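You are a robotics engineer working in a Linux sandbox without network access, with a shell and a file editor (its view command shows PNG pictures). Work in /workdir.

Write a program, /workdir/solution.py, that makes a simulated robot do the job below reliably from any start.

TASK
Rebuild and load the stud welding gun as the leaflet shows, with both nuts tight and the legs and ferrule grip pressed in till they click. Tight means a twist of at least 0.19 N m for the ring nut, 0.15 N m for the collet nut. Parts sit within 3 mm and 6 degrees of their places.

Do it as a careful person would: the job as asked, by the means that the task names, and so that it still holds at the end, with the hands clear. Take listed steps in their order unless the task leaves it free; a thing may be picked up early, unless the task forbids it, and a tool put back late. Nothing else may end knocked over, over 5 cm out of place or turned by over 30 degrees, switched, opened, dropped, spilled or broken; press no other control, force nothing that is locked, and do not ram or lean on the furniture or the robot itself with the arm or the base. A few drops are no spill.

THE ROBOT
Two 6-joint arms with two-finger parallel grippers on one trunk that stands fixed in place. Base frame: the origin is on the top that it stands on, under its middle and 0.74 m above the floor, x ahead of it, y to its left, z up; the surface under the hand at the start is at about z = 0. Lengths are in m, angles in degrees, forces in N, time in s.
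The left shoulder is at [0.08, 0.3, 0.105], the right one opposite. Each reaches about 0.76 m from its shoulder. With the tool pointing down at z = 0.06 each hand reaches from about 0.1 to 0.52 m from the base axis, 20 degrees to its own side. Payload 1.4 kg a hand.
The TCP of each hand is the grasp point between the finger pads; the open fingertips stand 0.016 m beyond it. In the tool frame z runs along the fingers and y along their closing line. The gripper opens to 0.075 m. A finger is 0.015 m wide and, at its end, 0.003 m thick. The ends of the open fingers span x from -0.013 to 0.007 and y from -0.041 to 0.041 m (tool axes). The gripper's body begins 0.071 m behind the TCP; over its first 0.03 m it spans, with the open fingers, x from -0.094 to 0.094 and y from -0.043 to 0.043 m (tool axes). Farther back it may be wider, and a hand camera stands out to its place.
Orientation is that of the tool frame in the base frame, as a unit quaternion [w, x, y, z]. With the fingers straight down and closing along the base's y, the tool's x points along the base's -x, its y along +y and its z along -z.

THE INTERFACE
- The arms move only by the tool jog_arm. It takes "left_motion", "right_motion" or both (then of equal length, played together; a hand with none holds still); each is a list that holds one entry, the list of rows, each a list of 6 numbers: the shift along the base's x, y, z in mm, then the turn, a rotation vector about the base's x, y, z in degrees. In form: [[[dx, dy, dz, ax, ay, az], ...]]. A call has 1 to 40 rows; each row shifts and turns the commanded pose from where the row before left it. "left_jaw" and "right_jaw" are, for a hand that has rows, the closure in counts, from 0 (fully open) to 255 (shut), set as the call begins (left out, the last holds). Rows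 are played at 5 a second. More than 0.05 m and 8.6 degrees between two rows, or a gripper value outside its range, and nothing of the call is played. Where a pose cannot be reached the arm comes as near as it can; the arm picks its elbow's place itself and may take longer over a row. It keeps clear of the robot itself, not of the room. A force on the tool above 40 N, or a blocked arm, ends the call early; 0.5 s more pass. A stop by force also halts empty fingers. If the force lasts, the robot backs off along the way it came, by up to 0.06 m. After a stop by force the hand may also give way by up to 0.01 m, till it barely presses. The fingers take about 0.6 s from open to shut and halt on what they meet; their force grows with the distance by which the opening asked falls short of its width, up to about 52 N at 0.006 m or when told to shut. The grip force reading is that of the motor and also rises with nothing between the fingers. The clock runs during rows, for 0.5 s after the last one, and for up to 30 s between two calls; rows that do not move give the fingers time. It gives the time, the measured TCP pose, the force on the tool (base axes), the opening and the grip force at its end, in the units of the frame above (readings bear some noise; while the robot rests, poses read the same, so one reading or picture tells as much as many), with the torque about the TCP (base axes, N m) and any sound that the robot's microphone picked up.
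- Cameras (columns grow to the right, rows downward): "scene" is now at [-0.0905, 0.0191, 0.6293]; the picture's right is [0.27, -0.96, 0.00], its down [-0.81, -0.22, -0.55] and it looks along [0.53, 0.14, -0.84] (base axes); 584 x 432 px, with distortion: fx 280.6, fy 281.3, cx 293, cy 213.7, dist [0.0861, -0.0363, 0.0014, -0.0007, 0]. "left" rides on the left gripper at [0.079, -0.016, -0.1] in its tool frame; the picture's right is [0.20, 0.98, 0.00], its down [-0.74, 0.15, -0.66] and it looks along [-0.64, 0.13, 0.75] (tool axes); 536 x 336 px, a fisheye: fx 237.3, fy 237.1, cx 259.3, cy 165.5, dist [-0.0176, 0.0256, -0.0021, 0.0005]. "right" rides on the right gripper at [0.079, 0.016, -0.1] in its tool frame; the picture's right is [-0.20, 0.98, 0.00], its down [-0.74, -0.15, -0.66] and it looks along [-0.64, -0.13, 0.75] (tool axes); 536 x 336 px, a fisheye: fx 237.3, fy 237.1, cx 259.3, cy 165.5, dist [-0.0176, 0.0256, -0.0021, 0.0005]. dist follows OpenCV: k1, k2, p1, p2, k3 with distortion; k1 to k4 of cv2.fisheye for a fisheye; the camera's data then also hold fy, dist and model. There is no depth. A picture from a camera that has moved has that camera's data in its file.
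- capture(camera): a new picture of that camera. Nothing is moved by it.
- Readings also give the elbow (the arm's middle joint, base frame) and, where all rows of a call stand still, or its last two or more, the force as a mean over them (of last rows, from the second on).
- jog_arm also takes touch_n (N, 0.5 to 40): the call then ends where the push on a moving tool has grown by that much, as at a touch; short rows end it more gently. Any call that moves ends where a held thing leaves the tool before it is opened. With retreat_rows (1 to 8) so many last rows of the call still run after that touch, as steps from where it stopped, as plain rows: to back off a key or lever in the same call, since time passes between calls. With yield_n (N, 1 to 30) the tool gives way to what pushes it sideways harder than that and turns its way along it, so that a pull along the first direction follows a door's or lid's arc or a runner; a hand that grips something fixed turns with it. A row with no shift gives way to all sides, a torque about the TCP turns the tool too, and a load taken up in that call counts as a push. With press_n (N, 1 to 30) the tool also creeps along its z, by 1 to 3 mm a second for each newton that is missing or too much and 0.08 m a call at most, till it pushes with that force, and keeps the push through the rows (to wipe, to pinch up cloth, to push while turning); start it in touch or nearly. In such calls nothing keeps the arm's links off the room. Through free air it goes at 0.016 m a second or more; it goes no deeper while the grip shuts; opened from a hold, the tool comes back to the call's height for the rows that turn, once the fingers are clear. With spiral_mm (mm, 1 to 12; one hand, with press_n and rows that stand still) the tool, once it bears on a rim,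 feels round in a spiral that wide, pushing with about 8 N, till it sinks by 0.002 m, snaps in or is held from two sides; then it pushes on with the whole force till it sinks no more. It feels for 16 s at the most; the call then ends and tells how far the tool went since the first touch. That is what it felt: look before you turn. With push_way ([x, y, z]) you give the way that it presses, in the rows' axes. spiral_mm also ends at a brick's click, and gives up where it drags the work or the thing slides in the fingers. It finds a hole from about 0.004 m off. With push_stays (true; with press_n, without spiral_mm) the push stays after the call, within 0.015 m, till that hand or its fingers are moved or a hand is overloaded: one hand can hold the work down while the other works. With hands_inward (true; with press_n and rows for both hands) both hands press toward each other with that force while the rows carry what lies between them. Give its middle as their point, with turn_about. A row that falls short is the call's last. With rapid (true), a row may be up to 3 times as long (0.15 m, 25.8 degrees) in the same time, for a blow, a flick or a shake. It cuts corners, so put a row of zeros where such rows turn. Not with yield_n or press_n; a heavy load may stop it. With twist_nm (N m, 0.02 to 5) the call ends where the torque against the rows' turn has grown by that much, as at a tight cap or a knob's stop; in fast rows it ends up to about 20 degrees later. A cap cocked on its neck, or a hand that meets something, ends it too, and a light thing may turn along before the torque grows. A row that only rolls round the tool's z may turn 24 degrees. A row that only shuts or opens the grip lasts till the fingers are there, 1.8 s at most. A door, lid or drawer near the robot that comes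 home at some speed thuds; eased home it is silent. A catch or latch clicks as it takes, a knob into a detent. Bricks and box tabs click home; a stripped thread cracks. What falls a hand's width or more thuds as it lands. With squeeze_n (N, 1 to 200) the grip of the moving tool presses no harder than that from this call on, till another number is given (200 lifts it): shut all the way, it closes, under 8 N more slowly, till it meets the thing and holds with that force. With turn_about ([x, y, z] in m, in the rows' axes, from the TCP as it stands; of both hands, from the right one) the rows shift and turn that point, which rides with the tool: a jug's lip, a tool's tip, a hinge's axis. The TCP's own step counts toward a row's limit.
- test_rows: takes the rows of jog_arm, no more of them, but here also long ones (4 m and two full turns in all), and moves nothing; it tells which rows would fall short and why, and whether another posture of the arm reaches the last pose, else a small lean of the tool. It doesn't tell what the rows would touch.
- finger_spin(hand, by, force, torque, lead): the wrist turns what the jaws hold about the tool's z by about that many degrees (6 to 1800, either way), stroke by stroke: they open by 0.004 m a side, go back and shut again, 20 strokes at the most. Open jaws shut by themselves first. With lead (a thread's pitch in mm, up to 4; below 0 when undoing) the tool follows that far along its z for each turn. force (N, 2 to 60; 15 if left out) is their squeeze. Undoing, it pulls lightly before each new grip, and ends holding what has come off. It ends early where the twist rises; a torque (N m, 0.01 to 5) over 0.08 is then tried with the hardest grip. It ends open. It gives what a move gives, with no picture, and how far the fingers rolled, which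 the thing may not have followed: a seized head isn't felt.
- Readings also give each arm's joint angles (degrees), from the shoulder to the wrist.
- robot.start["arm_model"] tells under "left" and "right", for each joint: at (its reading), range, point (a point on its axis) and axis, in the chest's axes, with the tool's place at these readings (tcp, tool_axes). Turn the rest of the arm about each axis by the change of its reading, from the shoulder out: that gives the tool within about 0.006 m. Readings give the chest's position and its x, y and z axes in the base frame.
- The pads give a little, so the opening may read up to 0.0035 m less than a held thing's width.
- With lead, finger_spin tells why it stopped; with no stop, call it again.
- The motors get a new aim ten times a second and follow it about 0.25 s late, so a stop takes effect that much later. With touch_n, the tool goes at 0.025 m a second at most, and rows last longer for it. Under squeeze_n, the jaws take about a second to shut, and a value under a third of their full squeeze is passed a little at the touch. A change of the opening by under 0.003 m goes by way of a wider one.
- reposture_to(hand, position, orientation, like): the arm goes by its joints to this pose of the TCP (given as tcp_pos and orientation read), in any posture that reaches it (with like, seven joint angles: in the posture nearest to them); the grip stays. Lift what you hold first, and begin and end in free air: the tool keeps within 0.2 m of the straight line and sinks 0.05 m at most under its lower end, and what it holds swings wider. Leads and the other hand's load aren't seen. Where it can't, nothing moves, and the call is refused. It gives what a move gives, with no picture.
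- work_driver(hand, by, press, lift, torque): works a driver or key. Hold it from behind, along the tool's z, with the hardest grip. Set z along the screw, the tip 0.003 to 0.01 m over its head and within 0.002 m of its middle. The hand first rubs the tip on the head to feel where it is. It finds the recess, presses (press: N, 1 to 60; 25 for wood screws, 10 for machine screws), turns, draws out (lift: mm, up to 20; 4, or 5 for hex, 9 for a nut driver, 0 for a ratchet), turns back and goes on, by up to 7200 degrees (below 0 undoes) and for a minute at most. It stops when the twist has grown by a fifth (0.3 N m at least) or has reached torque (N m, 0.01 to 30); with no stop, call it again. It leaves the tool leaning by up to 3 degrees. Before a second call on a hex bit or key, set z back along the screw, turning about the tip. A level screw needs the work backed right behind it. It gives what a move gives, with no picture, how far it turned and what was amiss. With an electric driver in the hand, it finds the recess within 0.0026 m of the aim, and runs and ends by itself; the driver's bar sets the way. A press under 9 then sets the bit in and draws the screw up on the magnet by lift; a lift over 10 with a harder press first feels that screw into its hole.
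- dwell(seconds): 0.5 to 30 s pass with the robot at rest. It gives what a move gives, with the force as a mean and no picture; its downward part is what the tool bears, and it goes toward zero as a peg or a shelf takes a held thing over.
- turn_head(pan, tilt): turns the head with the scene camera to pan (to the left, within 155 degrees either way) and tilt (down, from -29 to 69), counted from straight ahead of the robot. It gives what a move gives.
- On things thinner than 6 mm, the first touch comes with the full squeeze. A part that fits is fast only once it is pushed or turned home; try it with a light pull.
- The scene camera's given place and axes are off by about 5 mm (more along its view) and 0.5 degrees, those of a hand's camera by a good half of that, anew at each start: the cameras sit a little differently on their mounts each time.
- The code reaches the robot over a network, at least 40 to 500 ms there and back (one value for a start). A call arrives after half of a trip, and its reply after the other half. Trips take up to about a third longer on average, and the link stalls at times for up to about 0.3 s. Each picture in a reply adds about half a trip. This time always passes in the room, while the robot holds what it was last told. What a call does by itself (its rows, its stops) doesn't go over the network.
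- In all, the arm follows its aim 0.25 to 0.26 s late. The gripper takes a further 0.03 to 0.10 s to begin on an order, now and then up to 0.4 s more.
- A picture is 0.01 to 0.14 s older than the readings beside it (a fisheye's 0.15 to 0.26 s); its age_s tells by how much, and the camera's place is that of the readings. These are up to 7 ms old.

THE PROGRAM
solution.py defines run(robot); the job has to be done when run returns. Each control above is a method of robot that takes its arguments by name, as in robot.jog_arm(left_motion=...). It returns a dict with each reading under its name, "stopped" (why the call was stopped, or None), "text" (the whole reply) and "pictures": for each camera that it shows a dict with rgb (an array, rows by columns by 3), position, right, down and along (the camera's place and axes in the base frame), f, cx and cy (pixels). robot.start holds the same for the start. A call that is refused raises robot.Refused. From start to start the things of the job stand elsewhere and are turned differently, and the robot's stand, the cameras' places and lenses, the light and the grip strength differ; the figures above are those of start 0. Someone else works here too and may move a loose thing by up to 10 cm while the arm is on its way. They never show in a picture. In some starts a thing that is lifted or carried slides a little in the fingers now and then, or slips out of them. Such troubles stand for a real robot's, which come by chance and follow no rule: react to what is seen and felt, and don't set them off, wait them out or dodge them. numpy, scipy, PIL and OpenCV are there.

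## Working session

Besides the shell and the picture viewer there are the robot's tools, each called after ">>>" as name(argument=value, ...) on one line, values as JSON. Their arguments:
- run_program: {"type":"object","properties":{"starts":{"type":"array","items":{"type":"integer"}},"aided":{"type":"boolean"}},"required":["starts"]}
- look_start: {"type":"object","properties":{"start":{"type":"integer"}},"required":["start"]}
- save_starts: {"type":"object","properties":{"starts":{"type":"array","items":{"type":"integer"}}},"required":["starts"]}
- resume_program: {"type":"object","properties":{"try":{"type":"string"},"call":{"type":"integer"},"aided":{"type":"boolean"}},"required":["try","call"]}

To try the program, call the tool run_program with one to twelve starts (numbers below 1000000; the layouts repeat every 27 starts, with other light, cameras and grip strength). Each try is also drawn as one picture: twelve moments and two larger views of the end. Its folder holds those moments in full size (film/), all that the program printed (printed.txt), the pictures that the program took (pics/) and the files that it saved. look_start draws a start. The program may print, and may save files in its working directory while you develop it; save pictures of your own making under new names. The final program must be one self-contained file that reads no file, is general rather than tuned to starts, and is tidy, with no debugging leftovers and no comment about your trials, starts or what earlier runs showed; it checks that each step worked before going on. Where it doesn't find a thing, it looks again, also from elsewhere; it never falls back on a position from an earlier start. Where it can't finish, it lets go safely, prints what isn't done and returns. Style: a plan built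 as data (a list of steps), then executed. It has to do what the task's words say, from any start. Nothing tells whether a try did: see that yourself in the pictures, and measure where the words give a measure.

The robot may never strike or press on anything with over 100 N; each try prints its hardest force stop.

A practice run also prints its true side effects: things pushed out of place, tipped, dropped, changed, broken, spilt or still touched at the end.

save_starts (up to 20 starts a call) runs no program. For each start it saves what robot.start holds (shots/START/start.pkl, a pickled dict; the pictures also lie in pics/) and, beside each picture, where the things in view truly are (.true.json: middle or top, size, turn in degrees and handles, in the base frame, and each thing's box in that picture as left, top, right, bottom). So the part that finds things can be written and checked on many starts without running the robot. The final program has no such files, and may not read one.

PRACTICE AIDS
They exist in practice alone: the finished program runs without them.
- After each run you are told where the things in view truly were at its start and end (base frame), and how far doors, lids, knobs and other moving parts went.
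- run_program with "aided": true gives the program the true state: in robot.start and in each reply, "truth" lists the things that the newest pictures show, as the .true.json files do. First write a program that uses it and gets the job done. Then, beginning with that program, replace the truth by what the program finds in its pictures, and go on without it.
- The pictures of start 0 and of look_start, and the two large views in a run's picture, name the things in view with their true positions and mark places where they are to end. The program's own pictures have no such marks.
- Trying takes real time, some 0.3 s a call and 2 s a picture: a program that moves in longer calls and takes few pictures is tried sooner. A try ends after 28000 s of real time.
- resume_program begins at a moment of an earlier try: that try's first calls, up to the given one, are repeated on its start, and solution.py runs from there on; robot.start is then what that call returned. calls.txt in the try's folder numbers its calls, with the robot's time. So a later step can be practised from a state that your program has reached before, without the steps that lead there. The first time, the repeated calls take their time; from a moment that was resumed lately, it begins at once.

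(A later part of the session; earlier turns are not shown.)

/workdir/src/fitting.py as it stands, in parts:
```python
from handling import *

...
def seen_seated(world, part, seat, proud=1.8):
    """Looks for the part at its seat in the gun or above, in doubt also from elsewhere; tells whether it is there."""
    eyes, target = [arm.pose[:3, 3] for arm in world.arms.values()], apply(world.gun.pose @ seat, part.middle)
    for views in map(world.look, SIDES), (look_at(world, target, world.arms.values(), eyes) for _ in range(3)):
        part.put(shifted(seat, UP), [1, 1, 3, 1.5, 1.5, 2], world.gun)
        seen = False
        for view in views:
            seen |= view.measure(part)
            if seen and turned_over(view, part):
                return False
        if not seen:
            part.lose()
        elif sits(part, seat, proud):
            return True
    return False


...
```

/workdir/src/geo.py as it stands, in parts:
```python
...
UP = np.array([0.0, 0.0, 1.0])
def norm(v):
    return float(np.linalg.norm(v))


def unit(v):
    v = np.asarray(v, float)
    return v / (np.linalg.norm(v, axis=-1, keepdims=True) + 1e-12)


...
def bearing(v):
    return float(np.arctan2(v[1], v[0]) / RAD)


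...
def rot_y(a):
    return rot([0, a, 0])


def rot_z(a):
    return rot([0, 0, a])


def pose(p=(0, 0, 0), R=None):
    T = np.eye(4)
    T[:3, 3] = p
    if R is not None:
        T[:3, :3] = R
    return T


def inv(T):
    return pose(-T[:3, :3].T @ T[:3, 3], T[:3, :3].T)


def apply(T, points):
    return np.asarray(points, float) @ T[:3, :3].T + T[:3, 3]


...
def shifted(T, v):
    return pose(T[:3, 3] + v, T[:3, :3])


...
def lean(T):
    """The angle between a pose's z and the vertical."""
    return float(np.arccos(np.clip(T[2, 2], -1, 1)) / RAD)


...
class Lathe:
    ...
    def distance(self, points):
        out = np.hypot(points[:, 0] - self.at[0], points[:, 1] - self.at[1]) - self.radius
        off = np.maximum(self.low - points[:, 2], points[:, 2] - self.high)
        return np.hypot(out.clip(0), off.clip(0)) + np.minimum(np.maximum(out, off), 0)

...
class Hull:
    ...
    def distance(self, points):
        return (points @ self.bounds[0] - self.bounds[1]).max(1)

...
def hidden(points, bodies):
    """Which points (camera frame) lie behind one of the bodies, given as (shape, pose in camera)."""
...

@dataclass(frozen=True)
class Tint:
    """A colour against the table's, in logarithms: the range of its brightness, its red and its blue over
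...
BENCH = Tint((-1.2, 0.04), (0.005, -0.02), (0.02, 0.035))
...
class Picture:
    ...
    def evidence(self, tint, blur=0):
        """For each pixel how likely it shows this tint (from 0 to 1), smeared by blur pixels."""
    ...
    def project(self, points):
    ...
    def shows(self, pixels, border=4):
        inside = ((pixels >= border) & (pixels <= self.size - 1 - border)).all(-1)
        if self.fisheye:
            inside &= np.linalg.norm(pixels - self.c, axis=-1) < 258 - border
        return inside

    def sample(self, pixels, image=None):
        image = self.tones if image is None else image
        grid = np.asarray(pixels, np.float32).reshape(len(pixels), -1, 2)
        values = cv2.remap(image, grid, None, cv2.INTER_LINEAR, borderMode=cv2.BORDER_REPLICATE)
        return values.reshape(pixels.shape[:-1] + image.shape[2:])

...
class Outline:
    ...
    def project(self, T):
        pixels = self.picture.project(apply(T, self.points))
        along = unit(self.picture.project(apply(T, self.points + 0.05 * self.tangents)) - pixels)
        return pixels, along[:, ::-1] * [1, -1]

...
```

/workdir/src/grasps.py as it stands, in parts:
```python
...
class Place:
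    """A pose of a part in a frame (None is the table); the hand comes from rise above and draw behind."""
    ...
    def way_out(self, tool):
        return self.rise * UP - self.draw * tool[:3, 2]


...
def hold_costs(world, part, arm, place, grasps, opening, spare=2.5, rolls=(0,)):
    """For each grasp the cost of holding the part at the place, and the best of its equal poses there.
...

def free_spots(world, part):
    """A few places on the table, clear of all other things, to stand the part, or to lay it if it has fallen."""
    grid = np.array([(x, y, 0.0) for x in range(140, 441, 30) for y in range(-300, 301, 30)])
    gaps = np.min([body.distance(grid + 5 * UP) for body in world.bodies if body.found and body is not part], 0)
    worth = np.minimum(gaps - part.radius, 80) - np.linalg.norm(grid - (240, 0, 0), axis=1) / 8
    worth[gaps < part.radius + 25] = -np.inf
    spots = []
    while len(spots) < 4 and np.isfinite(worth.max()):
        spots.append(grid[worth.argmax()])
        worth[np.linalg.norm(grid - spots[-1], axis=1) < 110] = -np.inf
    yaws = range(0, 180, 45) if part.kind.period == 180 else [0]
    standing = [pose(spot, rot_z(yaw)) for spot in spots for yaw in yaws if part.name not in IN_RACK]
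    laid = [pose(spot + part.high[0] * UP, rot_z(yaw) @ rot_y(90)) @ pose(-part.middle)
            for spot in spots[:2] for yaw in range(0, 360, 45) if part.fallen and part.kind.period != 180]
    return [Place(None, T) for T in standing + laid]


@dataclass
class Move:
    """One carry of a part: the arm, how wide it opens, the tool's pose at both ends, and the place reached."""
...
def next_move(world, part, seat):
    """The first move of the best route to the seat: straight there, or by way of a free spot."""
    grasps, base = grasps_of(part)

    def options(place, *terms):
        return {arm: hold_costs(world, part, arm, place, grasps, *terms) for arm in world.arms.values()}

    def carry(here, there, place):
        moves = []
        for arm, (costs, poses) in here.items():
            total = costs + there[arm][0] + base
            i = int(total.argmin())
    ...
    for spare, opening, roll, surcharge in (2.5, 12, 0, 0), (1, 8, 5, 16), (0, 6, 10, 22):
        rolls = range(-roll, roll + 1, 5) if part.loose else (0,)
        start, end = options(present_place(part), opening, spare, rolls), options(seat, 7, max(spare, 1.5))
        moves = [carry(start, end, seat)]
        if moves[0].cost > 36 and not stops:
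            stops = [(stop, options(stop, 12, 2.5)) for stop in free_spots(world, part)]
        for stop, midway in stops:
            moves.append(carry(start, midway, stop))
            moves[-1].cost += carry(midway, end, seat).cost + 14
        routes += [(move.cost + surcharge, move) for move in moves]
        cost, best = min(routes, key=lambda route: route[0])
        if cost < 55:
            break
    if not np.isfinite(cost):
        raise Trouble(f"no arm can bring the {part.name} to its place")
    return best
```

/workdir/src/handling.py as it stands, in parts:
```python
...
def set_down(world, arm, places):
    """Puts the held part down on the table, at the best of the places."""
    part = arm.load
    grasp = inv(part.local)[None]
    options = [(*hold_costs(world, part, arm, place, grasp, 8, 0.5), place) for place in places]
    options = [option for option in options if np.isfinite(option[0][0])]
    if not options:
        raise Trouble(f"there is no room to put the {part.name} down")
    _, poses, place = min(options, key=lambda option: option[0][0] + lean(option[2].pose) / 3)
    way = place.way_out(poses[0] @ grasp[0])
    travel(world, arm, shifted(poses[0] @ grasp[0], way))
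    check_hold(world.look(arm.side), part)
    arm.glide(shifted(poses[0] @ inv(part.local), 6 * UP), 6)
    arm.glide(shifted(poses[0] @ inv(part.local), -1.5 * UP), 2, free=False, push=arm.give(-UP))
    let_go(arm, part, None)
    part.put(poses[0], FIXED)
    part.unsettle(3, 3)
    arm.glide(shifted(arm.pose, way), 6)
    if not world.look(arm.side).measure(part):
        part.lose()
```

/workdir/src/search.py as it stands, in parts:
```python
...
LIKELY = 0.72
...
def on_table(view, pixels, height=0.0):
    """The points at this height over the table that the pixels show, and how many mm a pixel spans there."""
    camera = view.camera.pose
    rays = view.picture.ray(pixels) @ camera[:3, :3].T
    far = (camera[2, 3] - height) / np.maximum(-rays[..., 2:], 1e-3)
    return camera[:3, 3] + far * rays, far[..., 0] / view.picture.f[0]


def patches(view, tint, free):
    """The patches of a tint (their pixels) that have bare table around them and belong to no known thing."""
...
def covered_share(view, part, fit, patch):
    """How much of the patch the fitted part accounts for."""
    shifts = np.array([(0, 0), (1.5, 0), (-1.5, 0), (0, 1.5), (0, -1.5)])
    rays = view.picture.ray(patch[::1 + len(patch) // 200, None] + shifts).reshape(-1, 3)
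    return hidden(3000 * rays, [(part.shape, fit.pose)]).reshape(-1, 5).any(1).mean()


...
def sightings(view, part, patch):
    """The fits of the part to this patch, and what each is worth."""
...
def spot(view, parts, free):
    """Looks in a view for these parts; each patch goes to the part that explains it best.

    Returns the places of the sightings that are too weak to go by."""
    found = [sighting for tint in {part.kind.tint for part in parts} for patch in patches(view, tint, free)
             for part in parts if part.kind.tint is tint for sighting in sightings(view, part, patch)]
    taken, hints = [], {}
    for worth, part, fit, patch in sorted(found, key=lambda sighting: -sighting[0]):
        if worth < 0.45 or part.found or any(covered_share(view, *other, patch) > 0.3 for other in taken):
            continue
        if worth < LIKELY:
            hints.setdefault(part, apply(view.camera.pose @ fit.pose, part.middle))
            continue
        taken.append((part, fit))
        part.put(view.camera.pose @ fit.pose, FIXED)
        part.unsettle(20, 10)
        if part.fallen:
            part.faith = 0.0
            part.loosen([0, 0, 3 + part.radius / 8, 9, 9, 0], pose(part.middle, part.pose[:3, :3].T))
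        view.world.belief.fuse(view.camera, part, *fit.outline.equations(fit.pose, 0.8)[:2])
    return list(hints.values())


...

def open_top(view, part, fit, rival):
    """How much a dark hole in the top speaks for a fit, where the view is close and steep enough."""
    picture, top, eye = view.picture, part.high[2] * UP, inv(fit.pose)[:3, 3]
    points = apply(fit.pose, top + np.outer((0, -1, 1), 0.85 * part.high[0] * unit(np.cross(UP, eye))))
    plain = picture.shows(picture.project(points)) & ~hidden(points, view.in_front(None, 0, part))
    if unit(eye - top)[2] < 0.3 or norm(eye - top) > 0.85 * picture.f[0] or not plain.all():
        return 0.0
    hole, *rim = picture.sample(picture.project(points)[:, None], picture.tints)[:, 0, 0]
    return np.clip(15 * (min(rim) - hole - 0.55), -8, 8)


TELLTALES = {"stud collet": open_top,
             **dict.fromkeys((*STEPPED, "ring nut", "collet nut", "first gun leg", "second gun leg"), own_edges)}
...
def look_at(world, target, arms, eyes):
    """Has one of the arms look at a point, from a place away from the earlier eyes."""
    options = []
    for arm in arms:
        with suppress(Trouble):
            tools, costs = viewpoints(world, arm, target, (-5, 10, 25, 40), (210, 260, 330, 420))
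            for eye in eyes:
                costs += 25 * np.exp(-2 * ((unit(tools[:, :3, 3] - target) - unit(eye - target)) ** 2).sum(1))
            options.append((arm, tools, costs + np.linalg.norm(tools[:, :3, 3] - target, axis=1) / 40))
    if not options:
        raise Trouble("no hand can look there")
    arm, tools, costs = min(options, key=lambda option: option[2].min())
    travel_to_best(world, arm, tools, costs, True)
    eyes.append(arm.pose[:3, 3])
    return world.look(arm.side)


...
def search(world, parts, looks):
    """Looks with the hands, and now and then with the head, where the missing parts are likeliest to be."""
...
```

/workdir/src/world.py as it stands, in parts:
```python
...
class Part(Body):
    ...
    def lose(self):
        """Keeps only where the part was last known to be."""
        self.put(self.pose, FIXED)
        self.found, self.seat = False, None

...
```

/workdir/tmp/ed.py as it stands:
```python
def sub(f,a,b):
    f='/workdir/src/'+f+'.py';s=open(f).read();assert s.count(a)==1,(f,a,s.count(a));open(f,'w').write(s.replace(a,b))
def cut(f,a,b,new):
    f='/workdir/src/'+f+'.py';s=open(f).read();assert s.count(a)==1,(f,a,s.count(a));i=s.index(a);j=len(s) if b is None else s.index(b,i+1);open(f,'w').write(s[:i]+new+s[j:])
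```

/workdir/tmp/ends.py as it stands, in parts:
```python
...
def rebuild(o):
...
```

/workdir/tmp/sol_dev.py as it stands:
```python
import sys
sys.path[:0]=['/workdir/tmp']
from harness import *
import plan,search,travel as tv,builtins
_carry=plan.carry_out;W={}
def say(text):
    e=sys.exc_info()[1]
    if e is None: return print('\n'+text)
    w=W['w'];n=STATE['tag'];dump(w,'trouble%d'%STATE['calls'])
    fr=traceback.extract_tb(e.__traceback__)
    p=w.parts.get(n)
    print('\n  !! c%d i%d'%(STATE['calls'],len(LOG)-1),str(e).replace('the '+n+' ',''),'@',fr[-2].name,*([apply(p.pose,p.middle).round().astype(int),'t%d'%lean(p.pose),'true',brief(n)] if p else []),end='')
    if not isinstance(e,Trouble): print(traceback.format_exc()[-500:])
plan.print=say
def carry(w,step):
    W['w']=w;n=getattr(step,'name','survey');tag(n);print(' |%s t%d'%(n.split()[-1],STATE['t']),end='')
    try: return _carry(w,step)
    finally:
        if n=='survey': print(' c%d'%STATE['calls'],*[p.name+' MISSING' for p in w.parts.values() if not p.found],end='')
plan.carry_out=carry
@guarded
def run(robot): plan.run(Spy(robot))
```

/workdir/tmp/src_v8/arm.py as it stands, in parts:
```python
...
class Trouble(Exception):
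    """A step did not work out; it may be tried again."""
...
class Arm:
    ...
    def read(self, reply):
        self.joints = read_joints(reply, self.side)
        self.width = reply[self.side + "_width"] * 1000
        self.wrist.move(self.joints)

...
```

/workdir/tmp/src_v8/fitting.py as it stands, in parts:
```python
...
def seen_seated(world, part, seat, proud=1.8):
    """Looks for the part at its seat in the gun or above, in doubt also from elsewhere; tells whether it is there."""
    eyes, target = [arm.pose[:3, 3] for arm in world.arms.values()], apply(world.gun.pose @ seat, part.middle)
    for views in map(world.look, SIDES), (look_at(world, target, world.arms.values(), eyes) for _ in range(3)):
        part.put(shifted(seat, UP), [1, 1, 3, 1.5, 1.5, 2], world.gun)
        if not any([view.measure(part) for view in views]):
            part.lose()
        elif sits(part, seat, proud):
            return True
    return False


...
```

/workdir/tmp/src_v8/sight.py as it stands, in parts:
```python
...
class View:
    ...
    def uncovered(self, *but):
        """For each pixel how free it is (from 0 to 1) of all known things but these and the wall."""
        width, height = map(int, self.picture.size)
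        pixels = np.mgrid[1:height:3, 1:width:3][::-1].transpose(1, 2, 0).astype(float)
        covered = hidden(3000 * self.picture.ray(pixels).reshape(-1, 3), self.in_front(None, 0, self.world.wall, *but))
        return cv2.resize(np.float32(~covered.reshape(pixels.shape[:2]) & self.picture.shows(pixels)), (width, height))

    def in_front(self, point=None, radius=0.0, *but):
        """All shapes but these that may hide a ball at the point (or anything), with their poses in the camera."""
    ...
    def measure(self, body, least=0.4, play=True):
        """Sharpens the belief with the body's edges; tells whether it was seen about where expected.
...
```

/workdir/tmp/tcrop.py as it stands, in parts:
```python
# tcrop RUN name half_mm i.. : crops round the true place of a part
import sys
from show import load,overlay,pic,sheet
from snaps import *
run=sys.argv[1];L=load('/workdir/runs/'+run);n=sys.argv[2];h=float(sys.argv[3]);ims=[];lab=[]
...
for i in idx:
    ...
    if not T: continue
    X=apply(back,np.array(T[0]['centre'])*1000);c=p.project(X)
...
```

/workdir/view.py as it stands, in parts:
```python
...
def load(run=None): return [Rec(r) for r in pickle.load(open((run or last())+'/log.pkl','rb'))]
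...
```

View /workdir/runs/050_start360/film/10_1199s.png

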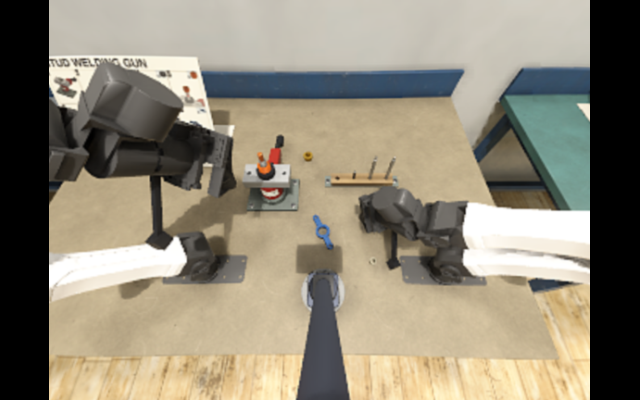

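```bash
cd /workdir && cat > tmp/e.py <<'EOF'
from ed import *
cut('search','def open_top(','TELLTALES = ','''def open_top(view, part, fit, rival):
    """How much the top of a fit looks like a hole rather than an even face, where the view is close and steep."""
    picture, top, eye = view.picture, part.high[2] * UP, inv(fit.pose)[:3, 3]
    points = apply(fit.pose, top + [rot_z(turn) @ (far, 0, 0) for turn in range(0, 360, 30) for far in (1, 2, 3)])
    plain = picture.shows(picture.project(points)) & ~hidden(points, view.in_front(None, 0, part))
    if not 0.35 < unit(eye - top)[2] < 0.92 or norm(eye - top) > 1.45 * picture.f[0] or not plain.all():
        return 0.0
    return np.clip(15 * (np.ptp(picture.sample(picture.project(points)[:, None], picture.tints)[..., 0]) - 0.5), -5, 5)


''')
cut('fitting','        seen = False\n','        if not seen:','')
sub('fitting','        if not seen:\n','        if not any([view.measure(part) for view in views]):\n')
cut('grasps','def free_spots(','@dataclass\nclass Move','''def free_spots(world, part):
    """A few places on the table, clear of all other things, to stand the part; a fallen one may lie or be inverted."""
    grid = np.array([(x, y, 0.0) for x in range(140 + 90 * part.fallen, 441, 30) for y in range(-300, 301, 30)])
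    gaps = np.min([body.distance(grid + 5 * UP) for body in world.bodies if body.found and body is not part], 0)
    worth = np.minimum(gaps - part.radius, 80) - np.linalg.norm(grid - (240, 0, 0), axis=1) / 8
    worth[gaps < part.radius + 25] = -np.inf
    spots = []
    while len(spots) < 4 and np.isfinite(worth.max()):
        spots.append(grid[worth.argmax()])
        worth[np.linalg.norm(grid - spots[-1], axis=1) < 110] = -np.inf
    yaws = range(0, 180, 45) if part.kind.period == 180 else [0]
    standing = [pose(spot, rot_z(yaw)) for spot in spots for yaw in yaws if part.name not in IN_RACK]
    inverted = [T @ part.flip for T in standing if lean(part.pose) > 135]
    laid = [pose(spot + part.high[0] * UP, rot_z(yaw) @ rot_y(90)) @ pose(-part.middle)
            for spot in spots[:3] for yaw in range(0, 360, 45) if part.fallen and part.kind.period != 180]
    return [Place(None, T) for T in standing + laid + inverted]


''')
sub('grasps','''            moves[-1].cost += carry(midway, end, seat).cost + 14
''','''            moves[-1].cost += 150 if lean(stop.pose) > 135 else carry(midway, end, seat).cost + 14
''')
sub('grasps','''    """The first move of the best route to the seat: straight there, or by way of a free spot."""''','''    """The first move of the best route to the seat: straight there, or by way of a free spot.

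    An inverted part that cannot be tipped over where it is goes to a free spot as it is."""''')
cut('handling','    options = [(*hold_costs(world, part, arm, place, grasp, 8, 0.5)','    way = place.way_out(poses[0]','''    options = []
    for place, high in product(places, (0, 4)):
        costs, poses = hold_costs(world, part, arm, Place(None, shifted(place.pose, high * UP)), grasp, 8, 0.5)
        options.append((costs[0] + lean(place.pose) / 3 + 10 * high, shifted(poses[0], -high * UP), place))
    cost, goal, place = min(options, key=lambda option: option[0], default=(np.inf, None, None))
    if not np.isfinite(cost):
        raise Trouble(f"there is no room to put the {part.name} down")
''')
s=open('/workdir/src/handling.py').read();open('/workdir/src/handling.py','w').write(s.replace('poses[0] @','goal @').replace('part.put(poses[0]','part.put(goal'))
EOF
./py tmp/e.py; cat src/head.txt; head -20 src/geo.py; tail -25 src/handling.py; cat runs/050_start358/printed.txt | cut -c1-300
```

```text
"""Rebuilds and loads the stud welding gun in the order of its leaflet.

The job is the list PLAN at the end of this file. All things are found by their colours and measured by
their edges; one filter keeps the true places of the hands, cameras and parts.
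"""
import re
from contextlib import contextmanager, suppress
from dataclasses import dataclass

import cv2
import numpy as np
from scipy.spatial import ConvexHull
from scipy.spatial.transform import Rotation

# ---------------------------------------------------------------- poses (mm, degrees)

RAD = np.pi / 180
UP = np.array([0.0, 0.0, 1.0])


def norm(v):
    return float(np.linalg.norm(v))


def unit(v):
    return goals[joint_room(arm.side, arm.wrist.joints_for(goals)).clip(None, 2).argmax()]


def set_down(world, arm, places):
    """Puts the held part down on the table, at the best of the places."""
    part = arm.load
    grasp = inv(part.local)[None]
    options = []
    for place, high in product(places, (0, 4)):
        costs, poses = hold_costs(world, part, arm, Place(None, shifted(place.pose, high * UP)), grasp, 8, 0.5)
        options.append((costs[0] + lean(place.pose) / 3 + 10 * high, shifted(poses[0], -high * UP), place))
    cost, goal, place = min(options, key=lambda option: option[0], default=(np.inf, None, None))
    if not np.isfinite(cost):
        raise Trouble(f"there is no room to put the {part.name} down")
    way = place.way_out(goal @ grasp[0])
    travel(world, arm, shifted(goal @ grasp[0], way))
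    check_hold(world.look(arm.side), part)
    arm.glide(shifted(goal @ inv(part.local), 6 * UP), 6)
    arm.glide(shifted(goal @ inv(part.local), -1.5 * UP), 2, free=False, push=arm.give(-UP))
    let_go(arm, part, None)
    part.put(goal, FIXED)
    part.unsettle(3, 3)
    arm.glide(shifted(arm.pose, way), 6)
    if not world.look(arm.side).measure(part):
        part.lose()
 |survey t0 c15 |spring t47 d=114.2 |piston t84 d=111.7 |nut t119
  !! c81 i29 DROP @ travel [414  40 206] t16 true (475,-5 z-9-58 t90 y60)
  !! c93 i33 is nowhere to be seen @ do [416  38 207] t0 true (475,-5 z-9-58 t90 y60)
  !! c115 i43 is nowhere to be seen @ do [416  38 207] t0 true (475,-5 z-9-58 t90 y60)
  !! c147 i57 is nowhere to be seen @ do [416  38 207] t0 true (475,-5 z-9-58 t90 y60)
  !! c170 i67 is nowhere to be seen @ do [416  38 207] t0 true (475,-5 z-9-58 t90 y60)
  !! c193 i77 is nowhere to be seen @ do [416  38 207] t0 true (475,-5 z-9-58 t90 y60)
  !! c225 i91 is nowhere to be seen @ do [416  38 207] t0 true (475,-5 z-9-58 t90 y60)
  !! c248 i101 is nowhere to be seen @ do [416  38 207] t0 true (475,-5 z-9-58 t90 y60)
  !! c271 i111 is nowhere to be seen @ do [416  38 207] t0 true (475,-5 z-9-58 t90 y60)
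  !! c302 i125 is nowhere to be seen @ do [416  38 207] t0 true (475,-5 z-9-58 t90 y60)
Not done: fitting the ring nut, tightening the ring nut, fitting the dust bellows, fitting the stud collet, fitting the collet nut.
real 859 s cpu 215 s
```

```bash
cd /workdir && sed -i 's/^from dataclasses import dataclass$/from dataclasses import dataclass\nfrom itertools import product/' src/geo.py src/head.txt && head -12 src/geo.py | cat -A | head -3; grep -n "import" src/head.txt src/geo.py | head -20; rm -f tmp/a.png; ./py tmp/tcrop.py 050_start358 "ring nut" 70 29:62 | tail -3; ls tmp/a.png
```

```text
import re$
from contextlib import contextmanager, suppress$
from dataclasses import dataclass$
src/geo.py:1:import re
src/geo.py:2:from contextlib import contextmanager, suppress
src/geo.py:3:from dataclasses import dataclass
src/geo.py:4:from itertools import product
src/geo.py:6:import cv2
src/geo.py:7:import numpy as np
src/geo.py:8:from scipy.spatial import ConvexHull
src/geo.py:9:from scipy.spatial.transform import Rotation
tmp/a.png
```

View /workdir/tmp/a.png

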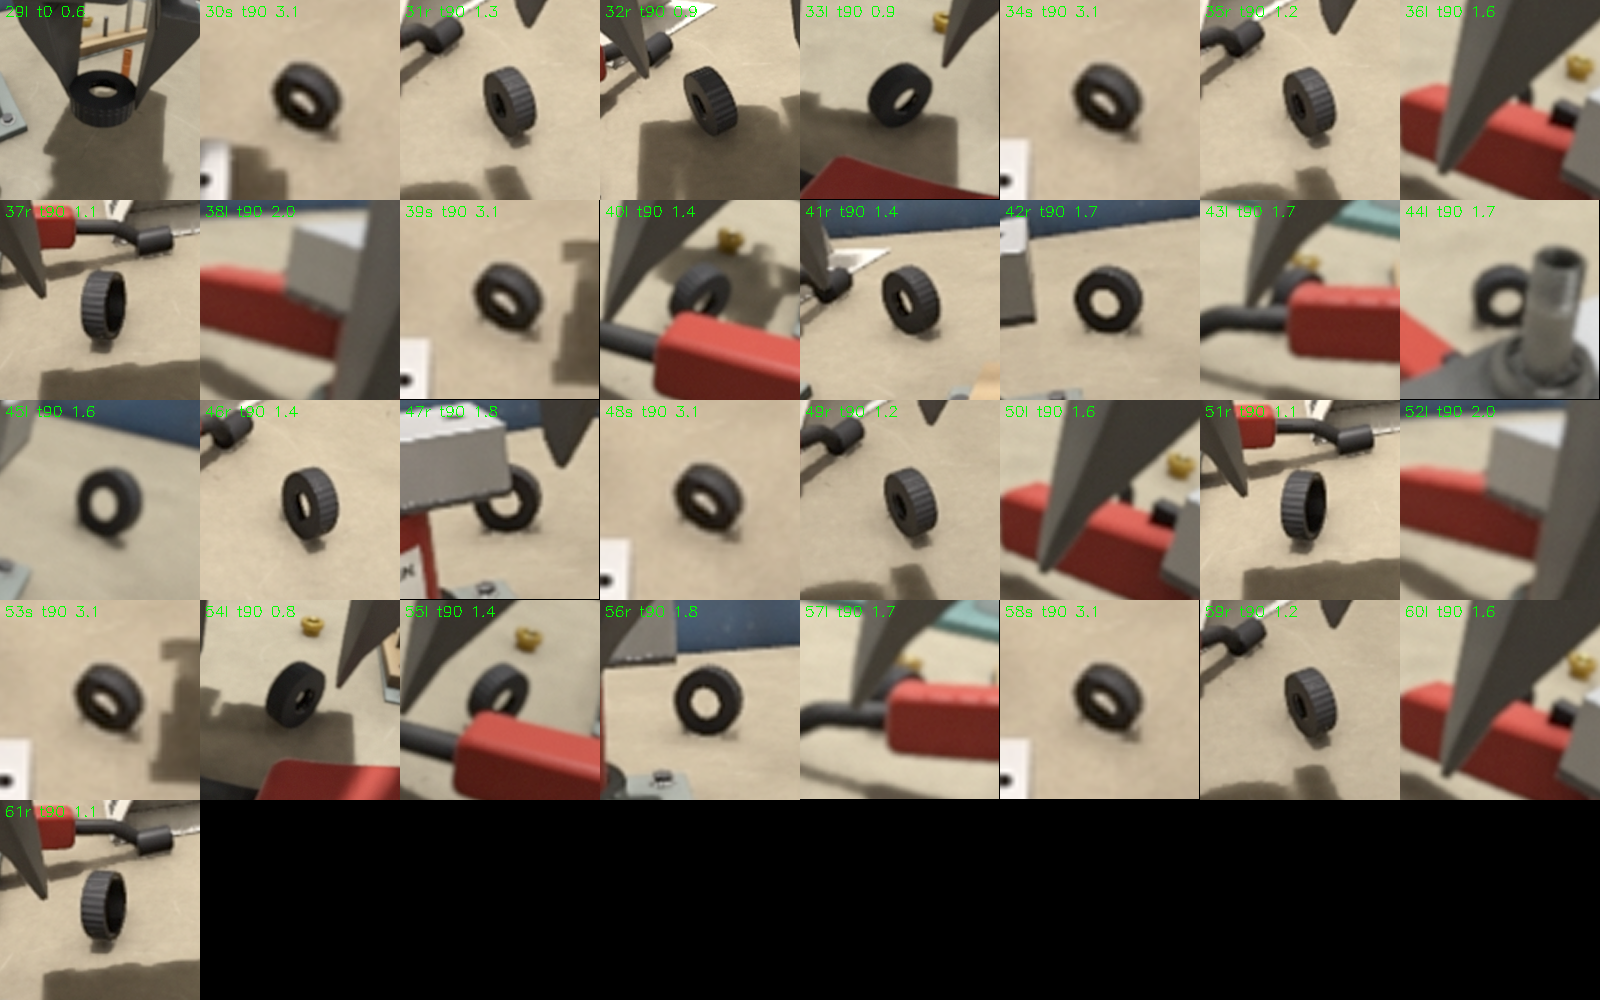

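```bash
cd /workdir && cat > tmp/q.py <<'EOF'
from ends import *
from show import load
import search
np.set_printoptions(precision=1,suppress=True,linewidth=170)
run='050_start358';L=load('/workdir/runs/'+run);n='ring nut'
for i in 30,31,32,33,37,41,42,46:
    r=L[i];r['poses'].setdefault(n,pose((0,0,-500)));r['parents'].setdefault(n,None)
    w,part,view=rebuild(dict(r=r,run=run,n=n));part.lose();part.fallen=True
    free=view.uncovered();P=search.patches(view,part.kind.tint,free);print(i,r['cam'],len(P))
    for patch in P:
        X=search.on_table(view,patch.mean(0),23)[0]
        if norm(X[:2]-(475,-5))>50: continue
        S=sorted(search.sightings(view,part,patch),key=lambda s:-s[0]);print('  patch',X,len(patch),len(S))
        for worth,_,fit,_ in S[:2]:
            T=view.camera.pose@fit.pose;print('     %.2f trust %.2f contrast %.2f cov %.2f share %.2f'%(worth,fit.trust,fit.contrast,search.covered_share(view,part,fit,patch),fit.outline.share),apply(T,part.middle),lean(T).round(),bearing(T[:3,2]).round())
EOF
./py tmp/q.py 2>&1 | tail -40
```

```text
30 scene 5
31 right 0
32 right 0
33 left 1
  patch [478.6 -12.   23. ] 1224 9
Traceback (most recent call last):
  File "/workdir/tmp/q.py", line 15, in <module>
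    T=view.camera.pose@fit.pose;print('     %.2f trust %.2f contrast %.2f cov %.2f share %.2f'%(worth,fit.trust,fit.contrast,search.covered_share(view,part,fit,patch),fit.outline.share),apply(T,part.middle),lean(T).round(),bearing(T[:3,2]).round())
                                                                                                                                                                                                               ^^^^^^^^^^^^^
AttributeError: 'float' object has no attribute 'round'
```

```bash
cd /workdir && sed -i 's/lean(T).round(),bearing(T\[:3,2\]).round()/round(lean(T)),round(bearing(T[:3,2]))/' tmp/q.py && cat >> tmp/q.py <<'EOF'
    p=view.picture;c=p.project(apply(inv(view.camera.pose),np.array([475.,-5,24]))).astype(int);sl=np.s_[max(c[1]-15,0):c[1]+15,max(c[0]-15,0):c[0]+15]
    t=p.tints[sl].reshape(-1,3);d=t[t[:,0]<np.percentile(t[:,0],25)]
    print('   tint',np.round(np.median(d,0),2).tolist(),'ev',round(float((p.evidence(BLACK)[sl]>.5).mean()),2),'free',round(float(free[sl].mean()),2),'bench',round(float(p.evidence(BENCH)[sl].mean()),2),'wall',w.wall.distance(search.on_table(view,c[None].astype(float))[0]))
EOF
./py tmp/q.py 2>&1 | tail -40; grep -n "class Tint" -A22 src/geo.py; grep -n "def uncovered" -A22 src/sight.py
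```

```text
30 scene 5
   tint [-0.6600000262260437, 0.10999999940395355, -0.1599999964237213] ev 0.0 free 1.0 bench 0.53 wall [286.6]
31 right 0
   tint [-1.8899999856948853, 0.10000000149011612, -0.07999999821186066] ev 0.0 free 1.0 bench 0.05 wall [286.7]
32 right 0
   tint [-2.049999952316284, 0.07000000029802322, -0.009999999776482582] ev 0.02 free 1.0 bench 0.0 wall [287.9]
33 left 1
  patch [478.6 -12.   23. ] 1224 9
     0.47 trust 0.59 contrast 0.15 cov 1.00 share 1.00 [478.1 -14.7  19.5] 88 149
     0.36 trust 0.47 contrast 0.12 cov 0.95 share 1.00 [477.6 -14.   19.9] 91 -30
   tint [-2.2799999713897705, -0.009999999776482582, 0.10000000149011612] ev 0.62 free 1.0 bench 0.15 wall [303.7]
37 right 0
   tint [-2.7799999713897705, 0.07999999821186066, -0.029999999329447746] ev 0.01 free 1.0 bench 0.08 wall [309.]
41 right 0
   tint [-2.109999895095825, 0.10999999940395355, -0.10000000149011612] ev 0.0 free 1.0 bench 0.02 wall [256.2]
42 right 0
   tint [-2.259999990463257, 0.12999999523162842, -0.09000000357627869] ev 0.0 free 1.0 bench 0.02 wall [251.6]
46 right 0
   tint [-2.009999990463257, 0.10999999940395355, -0.07000000029802322] ev 0.0 free 1.0 bench 0.03 wall [282.8]
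256:class Tint:
257-    """A colour against the table's, in logarithms: the range of its brightness, its red and its blue over
258-    green, and how much these two scatter."""
259-    brightness: tuple
260-    hue: tuple
261-    scatter: tuple
262-
263-    def likeness(self, tints):
264-        light, hue = tints[..., 0], tints[..., 1:]
265-        if norm(self.hue) > 0.3:
266-            hue = hue * np.minimum(1, 1.1 * norm(self.hue) / (np.hypot(hue[..., :1], hue[..., 1:]) + 1e-6))
267-        off = (hue - np.float32(self.hue)) / np.float32(self.scatter)
268-        beyond = (light - light.clip(*self.brightness)) / 0.08
269-        return np.exp(-0.5 * (off[..., 0] ** 2 + off[..., 1] ** 2 + beyond ** 2))
270-
271-
272-BENCH = Tint((-1.2, 0.04), (0.005, -0.02), (0.02, 0.035))
273-PRINT = "fine dark strokes"
274-
275-
276-class Picture:
277-    def __init__(self, data):
278-        u, _, v = np.linalg.svd(np.array([data["right"], data["down"], data["along"]], float).T)
60:    def uncovered(self, *but):
61-        """For each pixel how free it is (from 0 to 1) of all known things but these and the wall."""
62-        width, height = map(int, self.picture.size)
63-        pixels = np.mgrid[1:height:3, 1:width:3][::-1].transpose(1, 2, 0).astype(float)
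64-        covered = hidden(3000 * self.picture.ray(pixels).reshape(-1, 3), self.in_front(None, 0, self.world.wall, *but))
65-        return cv2.resize(np.float32(~covered.reshape(pixels.shape[:2]) & self.picture.shows(pixels)), (width, height))
66-
67-    def in_front(self, point=None, radius=0.0, *but):
68-        """All shapes but these that may hide a ball at the point (or anything), with their poses in the camera."""
69-        back = inv(self.camera.pose)
70-        others = [other for other in self.world.bodies if other.found and other not in but]
71-        if point is not None:
72-            middle = apply(back, point)
73-            ray, reach = unit(middle), norm(middle) + radius
74-
75-            def crosses(other):
76-                centre = apply(back @ other.pose, other.middle)
77-                return norm(centre - ray * np.clip(centre @ ray, 0, reach)) < other.radius + radius
78-
79-            others = filter(crosses, others)
80-        return ([(other.shape, back @ other.pose) for other in others]
81-                + [(shape, back @ self.hand_poses.get(side, self.world.arms[side].pose))
82-                   for side, shape in self.hands.items()]
```

```bash
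cd /workdir && sed -i "s|^for i in 30|COL[run]=pickle.load(open('/workdir/runs/'+run+'/trouble115.pkl','rb')).table_colours\nfor i in 30|" tmp/q.py && ./py tmp/q.py 2>&1 | tail -40 | sed -E 's/(\.[0-9]{2})[0-9]+/\1/g'
```

```text
30 scene 5
   tint [-0.67, 0.10, -0.15] ev 0.0 free 1.0 bench 0.53 wall [286.6]
31 right 1
  patch [484.1 -10.8  23. ] 468 9
     0.79 trust 0.82 contrast 0.24 cov 1.00 share 1.00 [477.9  -9.7  22.5] 90 149
     0.78 trust 0.82 contrast 0.23 cov 1.00 share 1.00 [477.3 -10.   23. ] 90 150
   tint [-1.71, 0.00, 0.02] ev 0.45 free 1.0 bench 0.23 wall [286.7]
32 right 1
  patch [479.  -14.3  23. ] 984 9
     0.69 trust 0.76 contrast 0.17 cov 1.00 share 1.00 [476.5 -10.6  23.2] 90 150
     0.51 trust 0.56 contrast 0.12 cov 1.00 share 1.00 [476.1 -10.9  23.7] 91 -30
   tint [-1.89, -0.00, 0.10] ev 0.44 free 1.0 bench 0.22 wall [287.9]
33 left 1
  patch [478.6 -11.7  23. ] 1269 9
     0.50 trust 0.59 contrast 0.18 cov 1.00 share 1.00 [478.1 -14.7  19.5] 88 149
     0.38 trust 0.47 contrast 0.15 cov 0.96 share 1.00 [477.6 -14.   19.9] 91 -30
   tint [-2.26, -0.00, 0.10] ev 0.64 free 1.0 bench 0.15 wall [303.7]
37 right 1
  patch [474.7  -6.9  23. ] 756 9
     0.70 trust 0.69 contrast 0.25 cov 1.00 share 1.00 [477.5  -9.   22.1] 91 149
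     0.67 trust 0.66 contrast 0.25 cov 1.00 share 1.00 [477.8  -9.6  22.5] 91 149
   tint [-2.56, -0.0, 0.07] ev 0.69 free 1.0 bench 0.1 wall [309.]
41 right 1
  patch [483.9 -13.4  23. ] 404 9
     0.69 trust 0.76 contrast 0.16 cov 1.00 share 1.00 [480.1  -9.7  21.7] 90 150
     0.53 trust 0.56 contrast 0.16 cov 1.00 share 1.00 [477.5 -10.6  22.7] 91 -30
   tint [-1.92, 0.01, 0.01] ev 0.39 free 1.0 bench 0.28 wall [256.2]
42 right 1
  patch [493.4 -20.   23. ] 198 9
     0.73 trust 0.80 contrast 0.28 cov 1.00 share 1.00 [483.8 -12.1  20.7] 74 169
     0.66 trust 0.88 contrast 0.11 cov 1.00 share 1.00 [485.2 -11.9  19.5] 91 149
   tint [-2.02, 0.03, 0.01] ev 0.22 free 1.0 bench 0.46 wall [251.6]
46 right 1
  patch [481.8 -12.9  23. ] 480 9
     0.73 trust 0.78 contrast 0.22 cov 1.00 share 1.00 [478.6 -10.2  21.3] 89 150
     0.73 trust 0.78 contrast 0.20 cov 1.00 share 1.00 [478.4 -10.5  21.6] 89 150
   tint [-1.85, 0.01, 0.05] ev 0.47 free 1.0 bench 0.24 wall [282.8]
```

```bash
cd /workdir && cat > tmp/q2.py <<'EOF'
from ends import *
from show import load
np.set_printoptions(precision=0,suppress=True,linewidth=170)
L=load('/workdir/runs/050_start358');n='ring nut'
for i in range(28,50):
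    r=L[i];print(i,r['cam'],r['poses'].get(n,np.zeros((4,4)))[:3,3],r['parents'].get(n,'-'),[(k,v[:3,3]) for k,v in r['poses'].items() if k!=n and norm(v[:2,3]-(475,-5))<70])
w=pickle.load(open('/workdir/runs/050_start358/trouble115.pkl','rb'));print(w.parts[n].missed,w.parts[n].fallen,w.parts[n].kind.clarity)
EOF
./py tmp/q2.py | tail -24
```

```text
28 left [241. -38.  -0.] None []
29 left [236. -30.  40.] left []
30 scene [0. 0. 0.] - []
31 right [0. 0. 0.] - []
32 right [484. -15.  23.] None []
33 left [0. 0. 0.] - []
34 scene [0. 0. 0.] - []
35 right [0. 0. 0.] - []
36 left [0. 0. 0.] - []
37 right [0. 0. 0.] - []
38 left [0. 0. 0.] - []
39 scene [0. 0. 0.] - []
40 left [0. 0. 0.] - []
41 right [0. 0. 0.] - []
42 right [0. 0. 0.] - []
43 left [0. 0. 0.] - []
44 left [0. 0. 0.] - []
45 left [0. 0. 0.] - []
46 right [0. 0. 0.] - []
47 right [0. 0. 0.] - []
48 scene [0. 0. 0.] - []
49 right [0. 0. 0.] - []
[array([483., -14.,  23.])] True 1.35
```

```bash
cd /workdir && cat > tmp/e.py <<'EOF'
from ed import *
sub('search','        if worth < LIKELY:\n','        if worth < LIKELY - 0.04 * part.fallen * min(view.world.setbacks, 4):\n')
EOF
./py tmp/e.py; cp tmp/sol_inj.py solution.py; sed -i "s/^CHOICE=.*/CHOICE=lambda rng:['ring nut','stud collet','collet nut']/" solution.py; ./py -c "import plan"
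```

```text
(no output)
```

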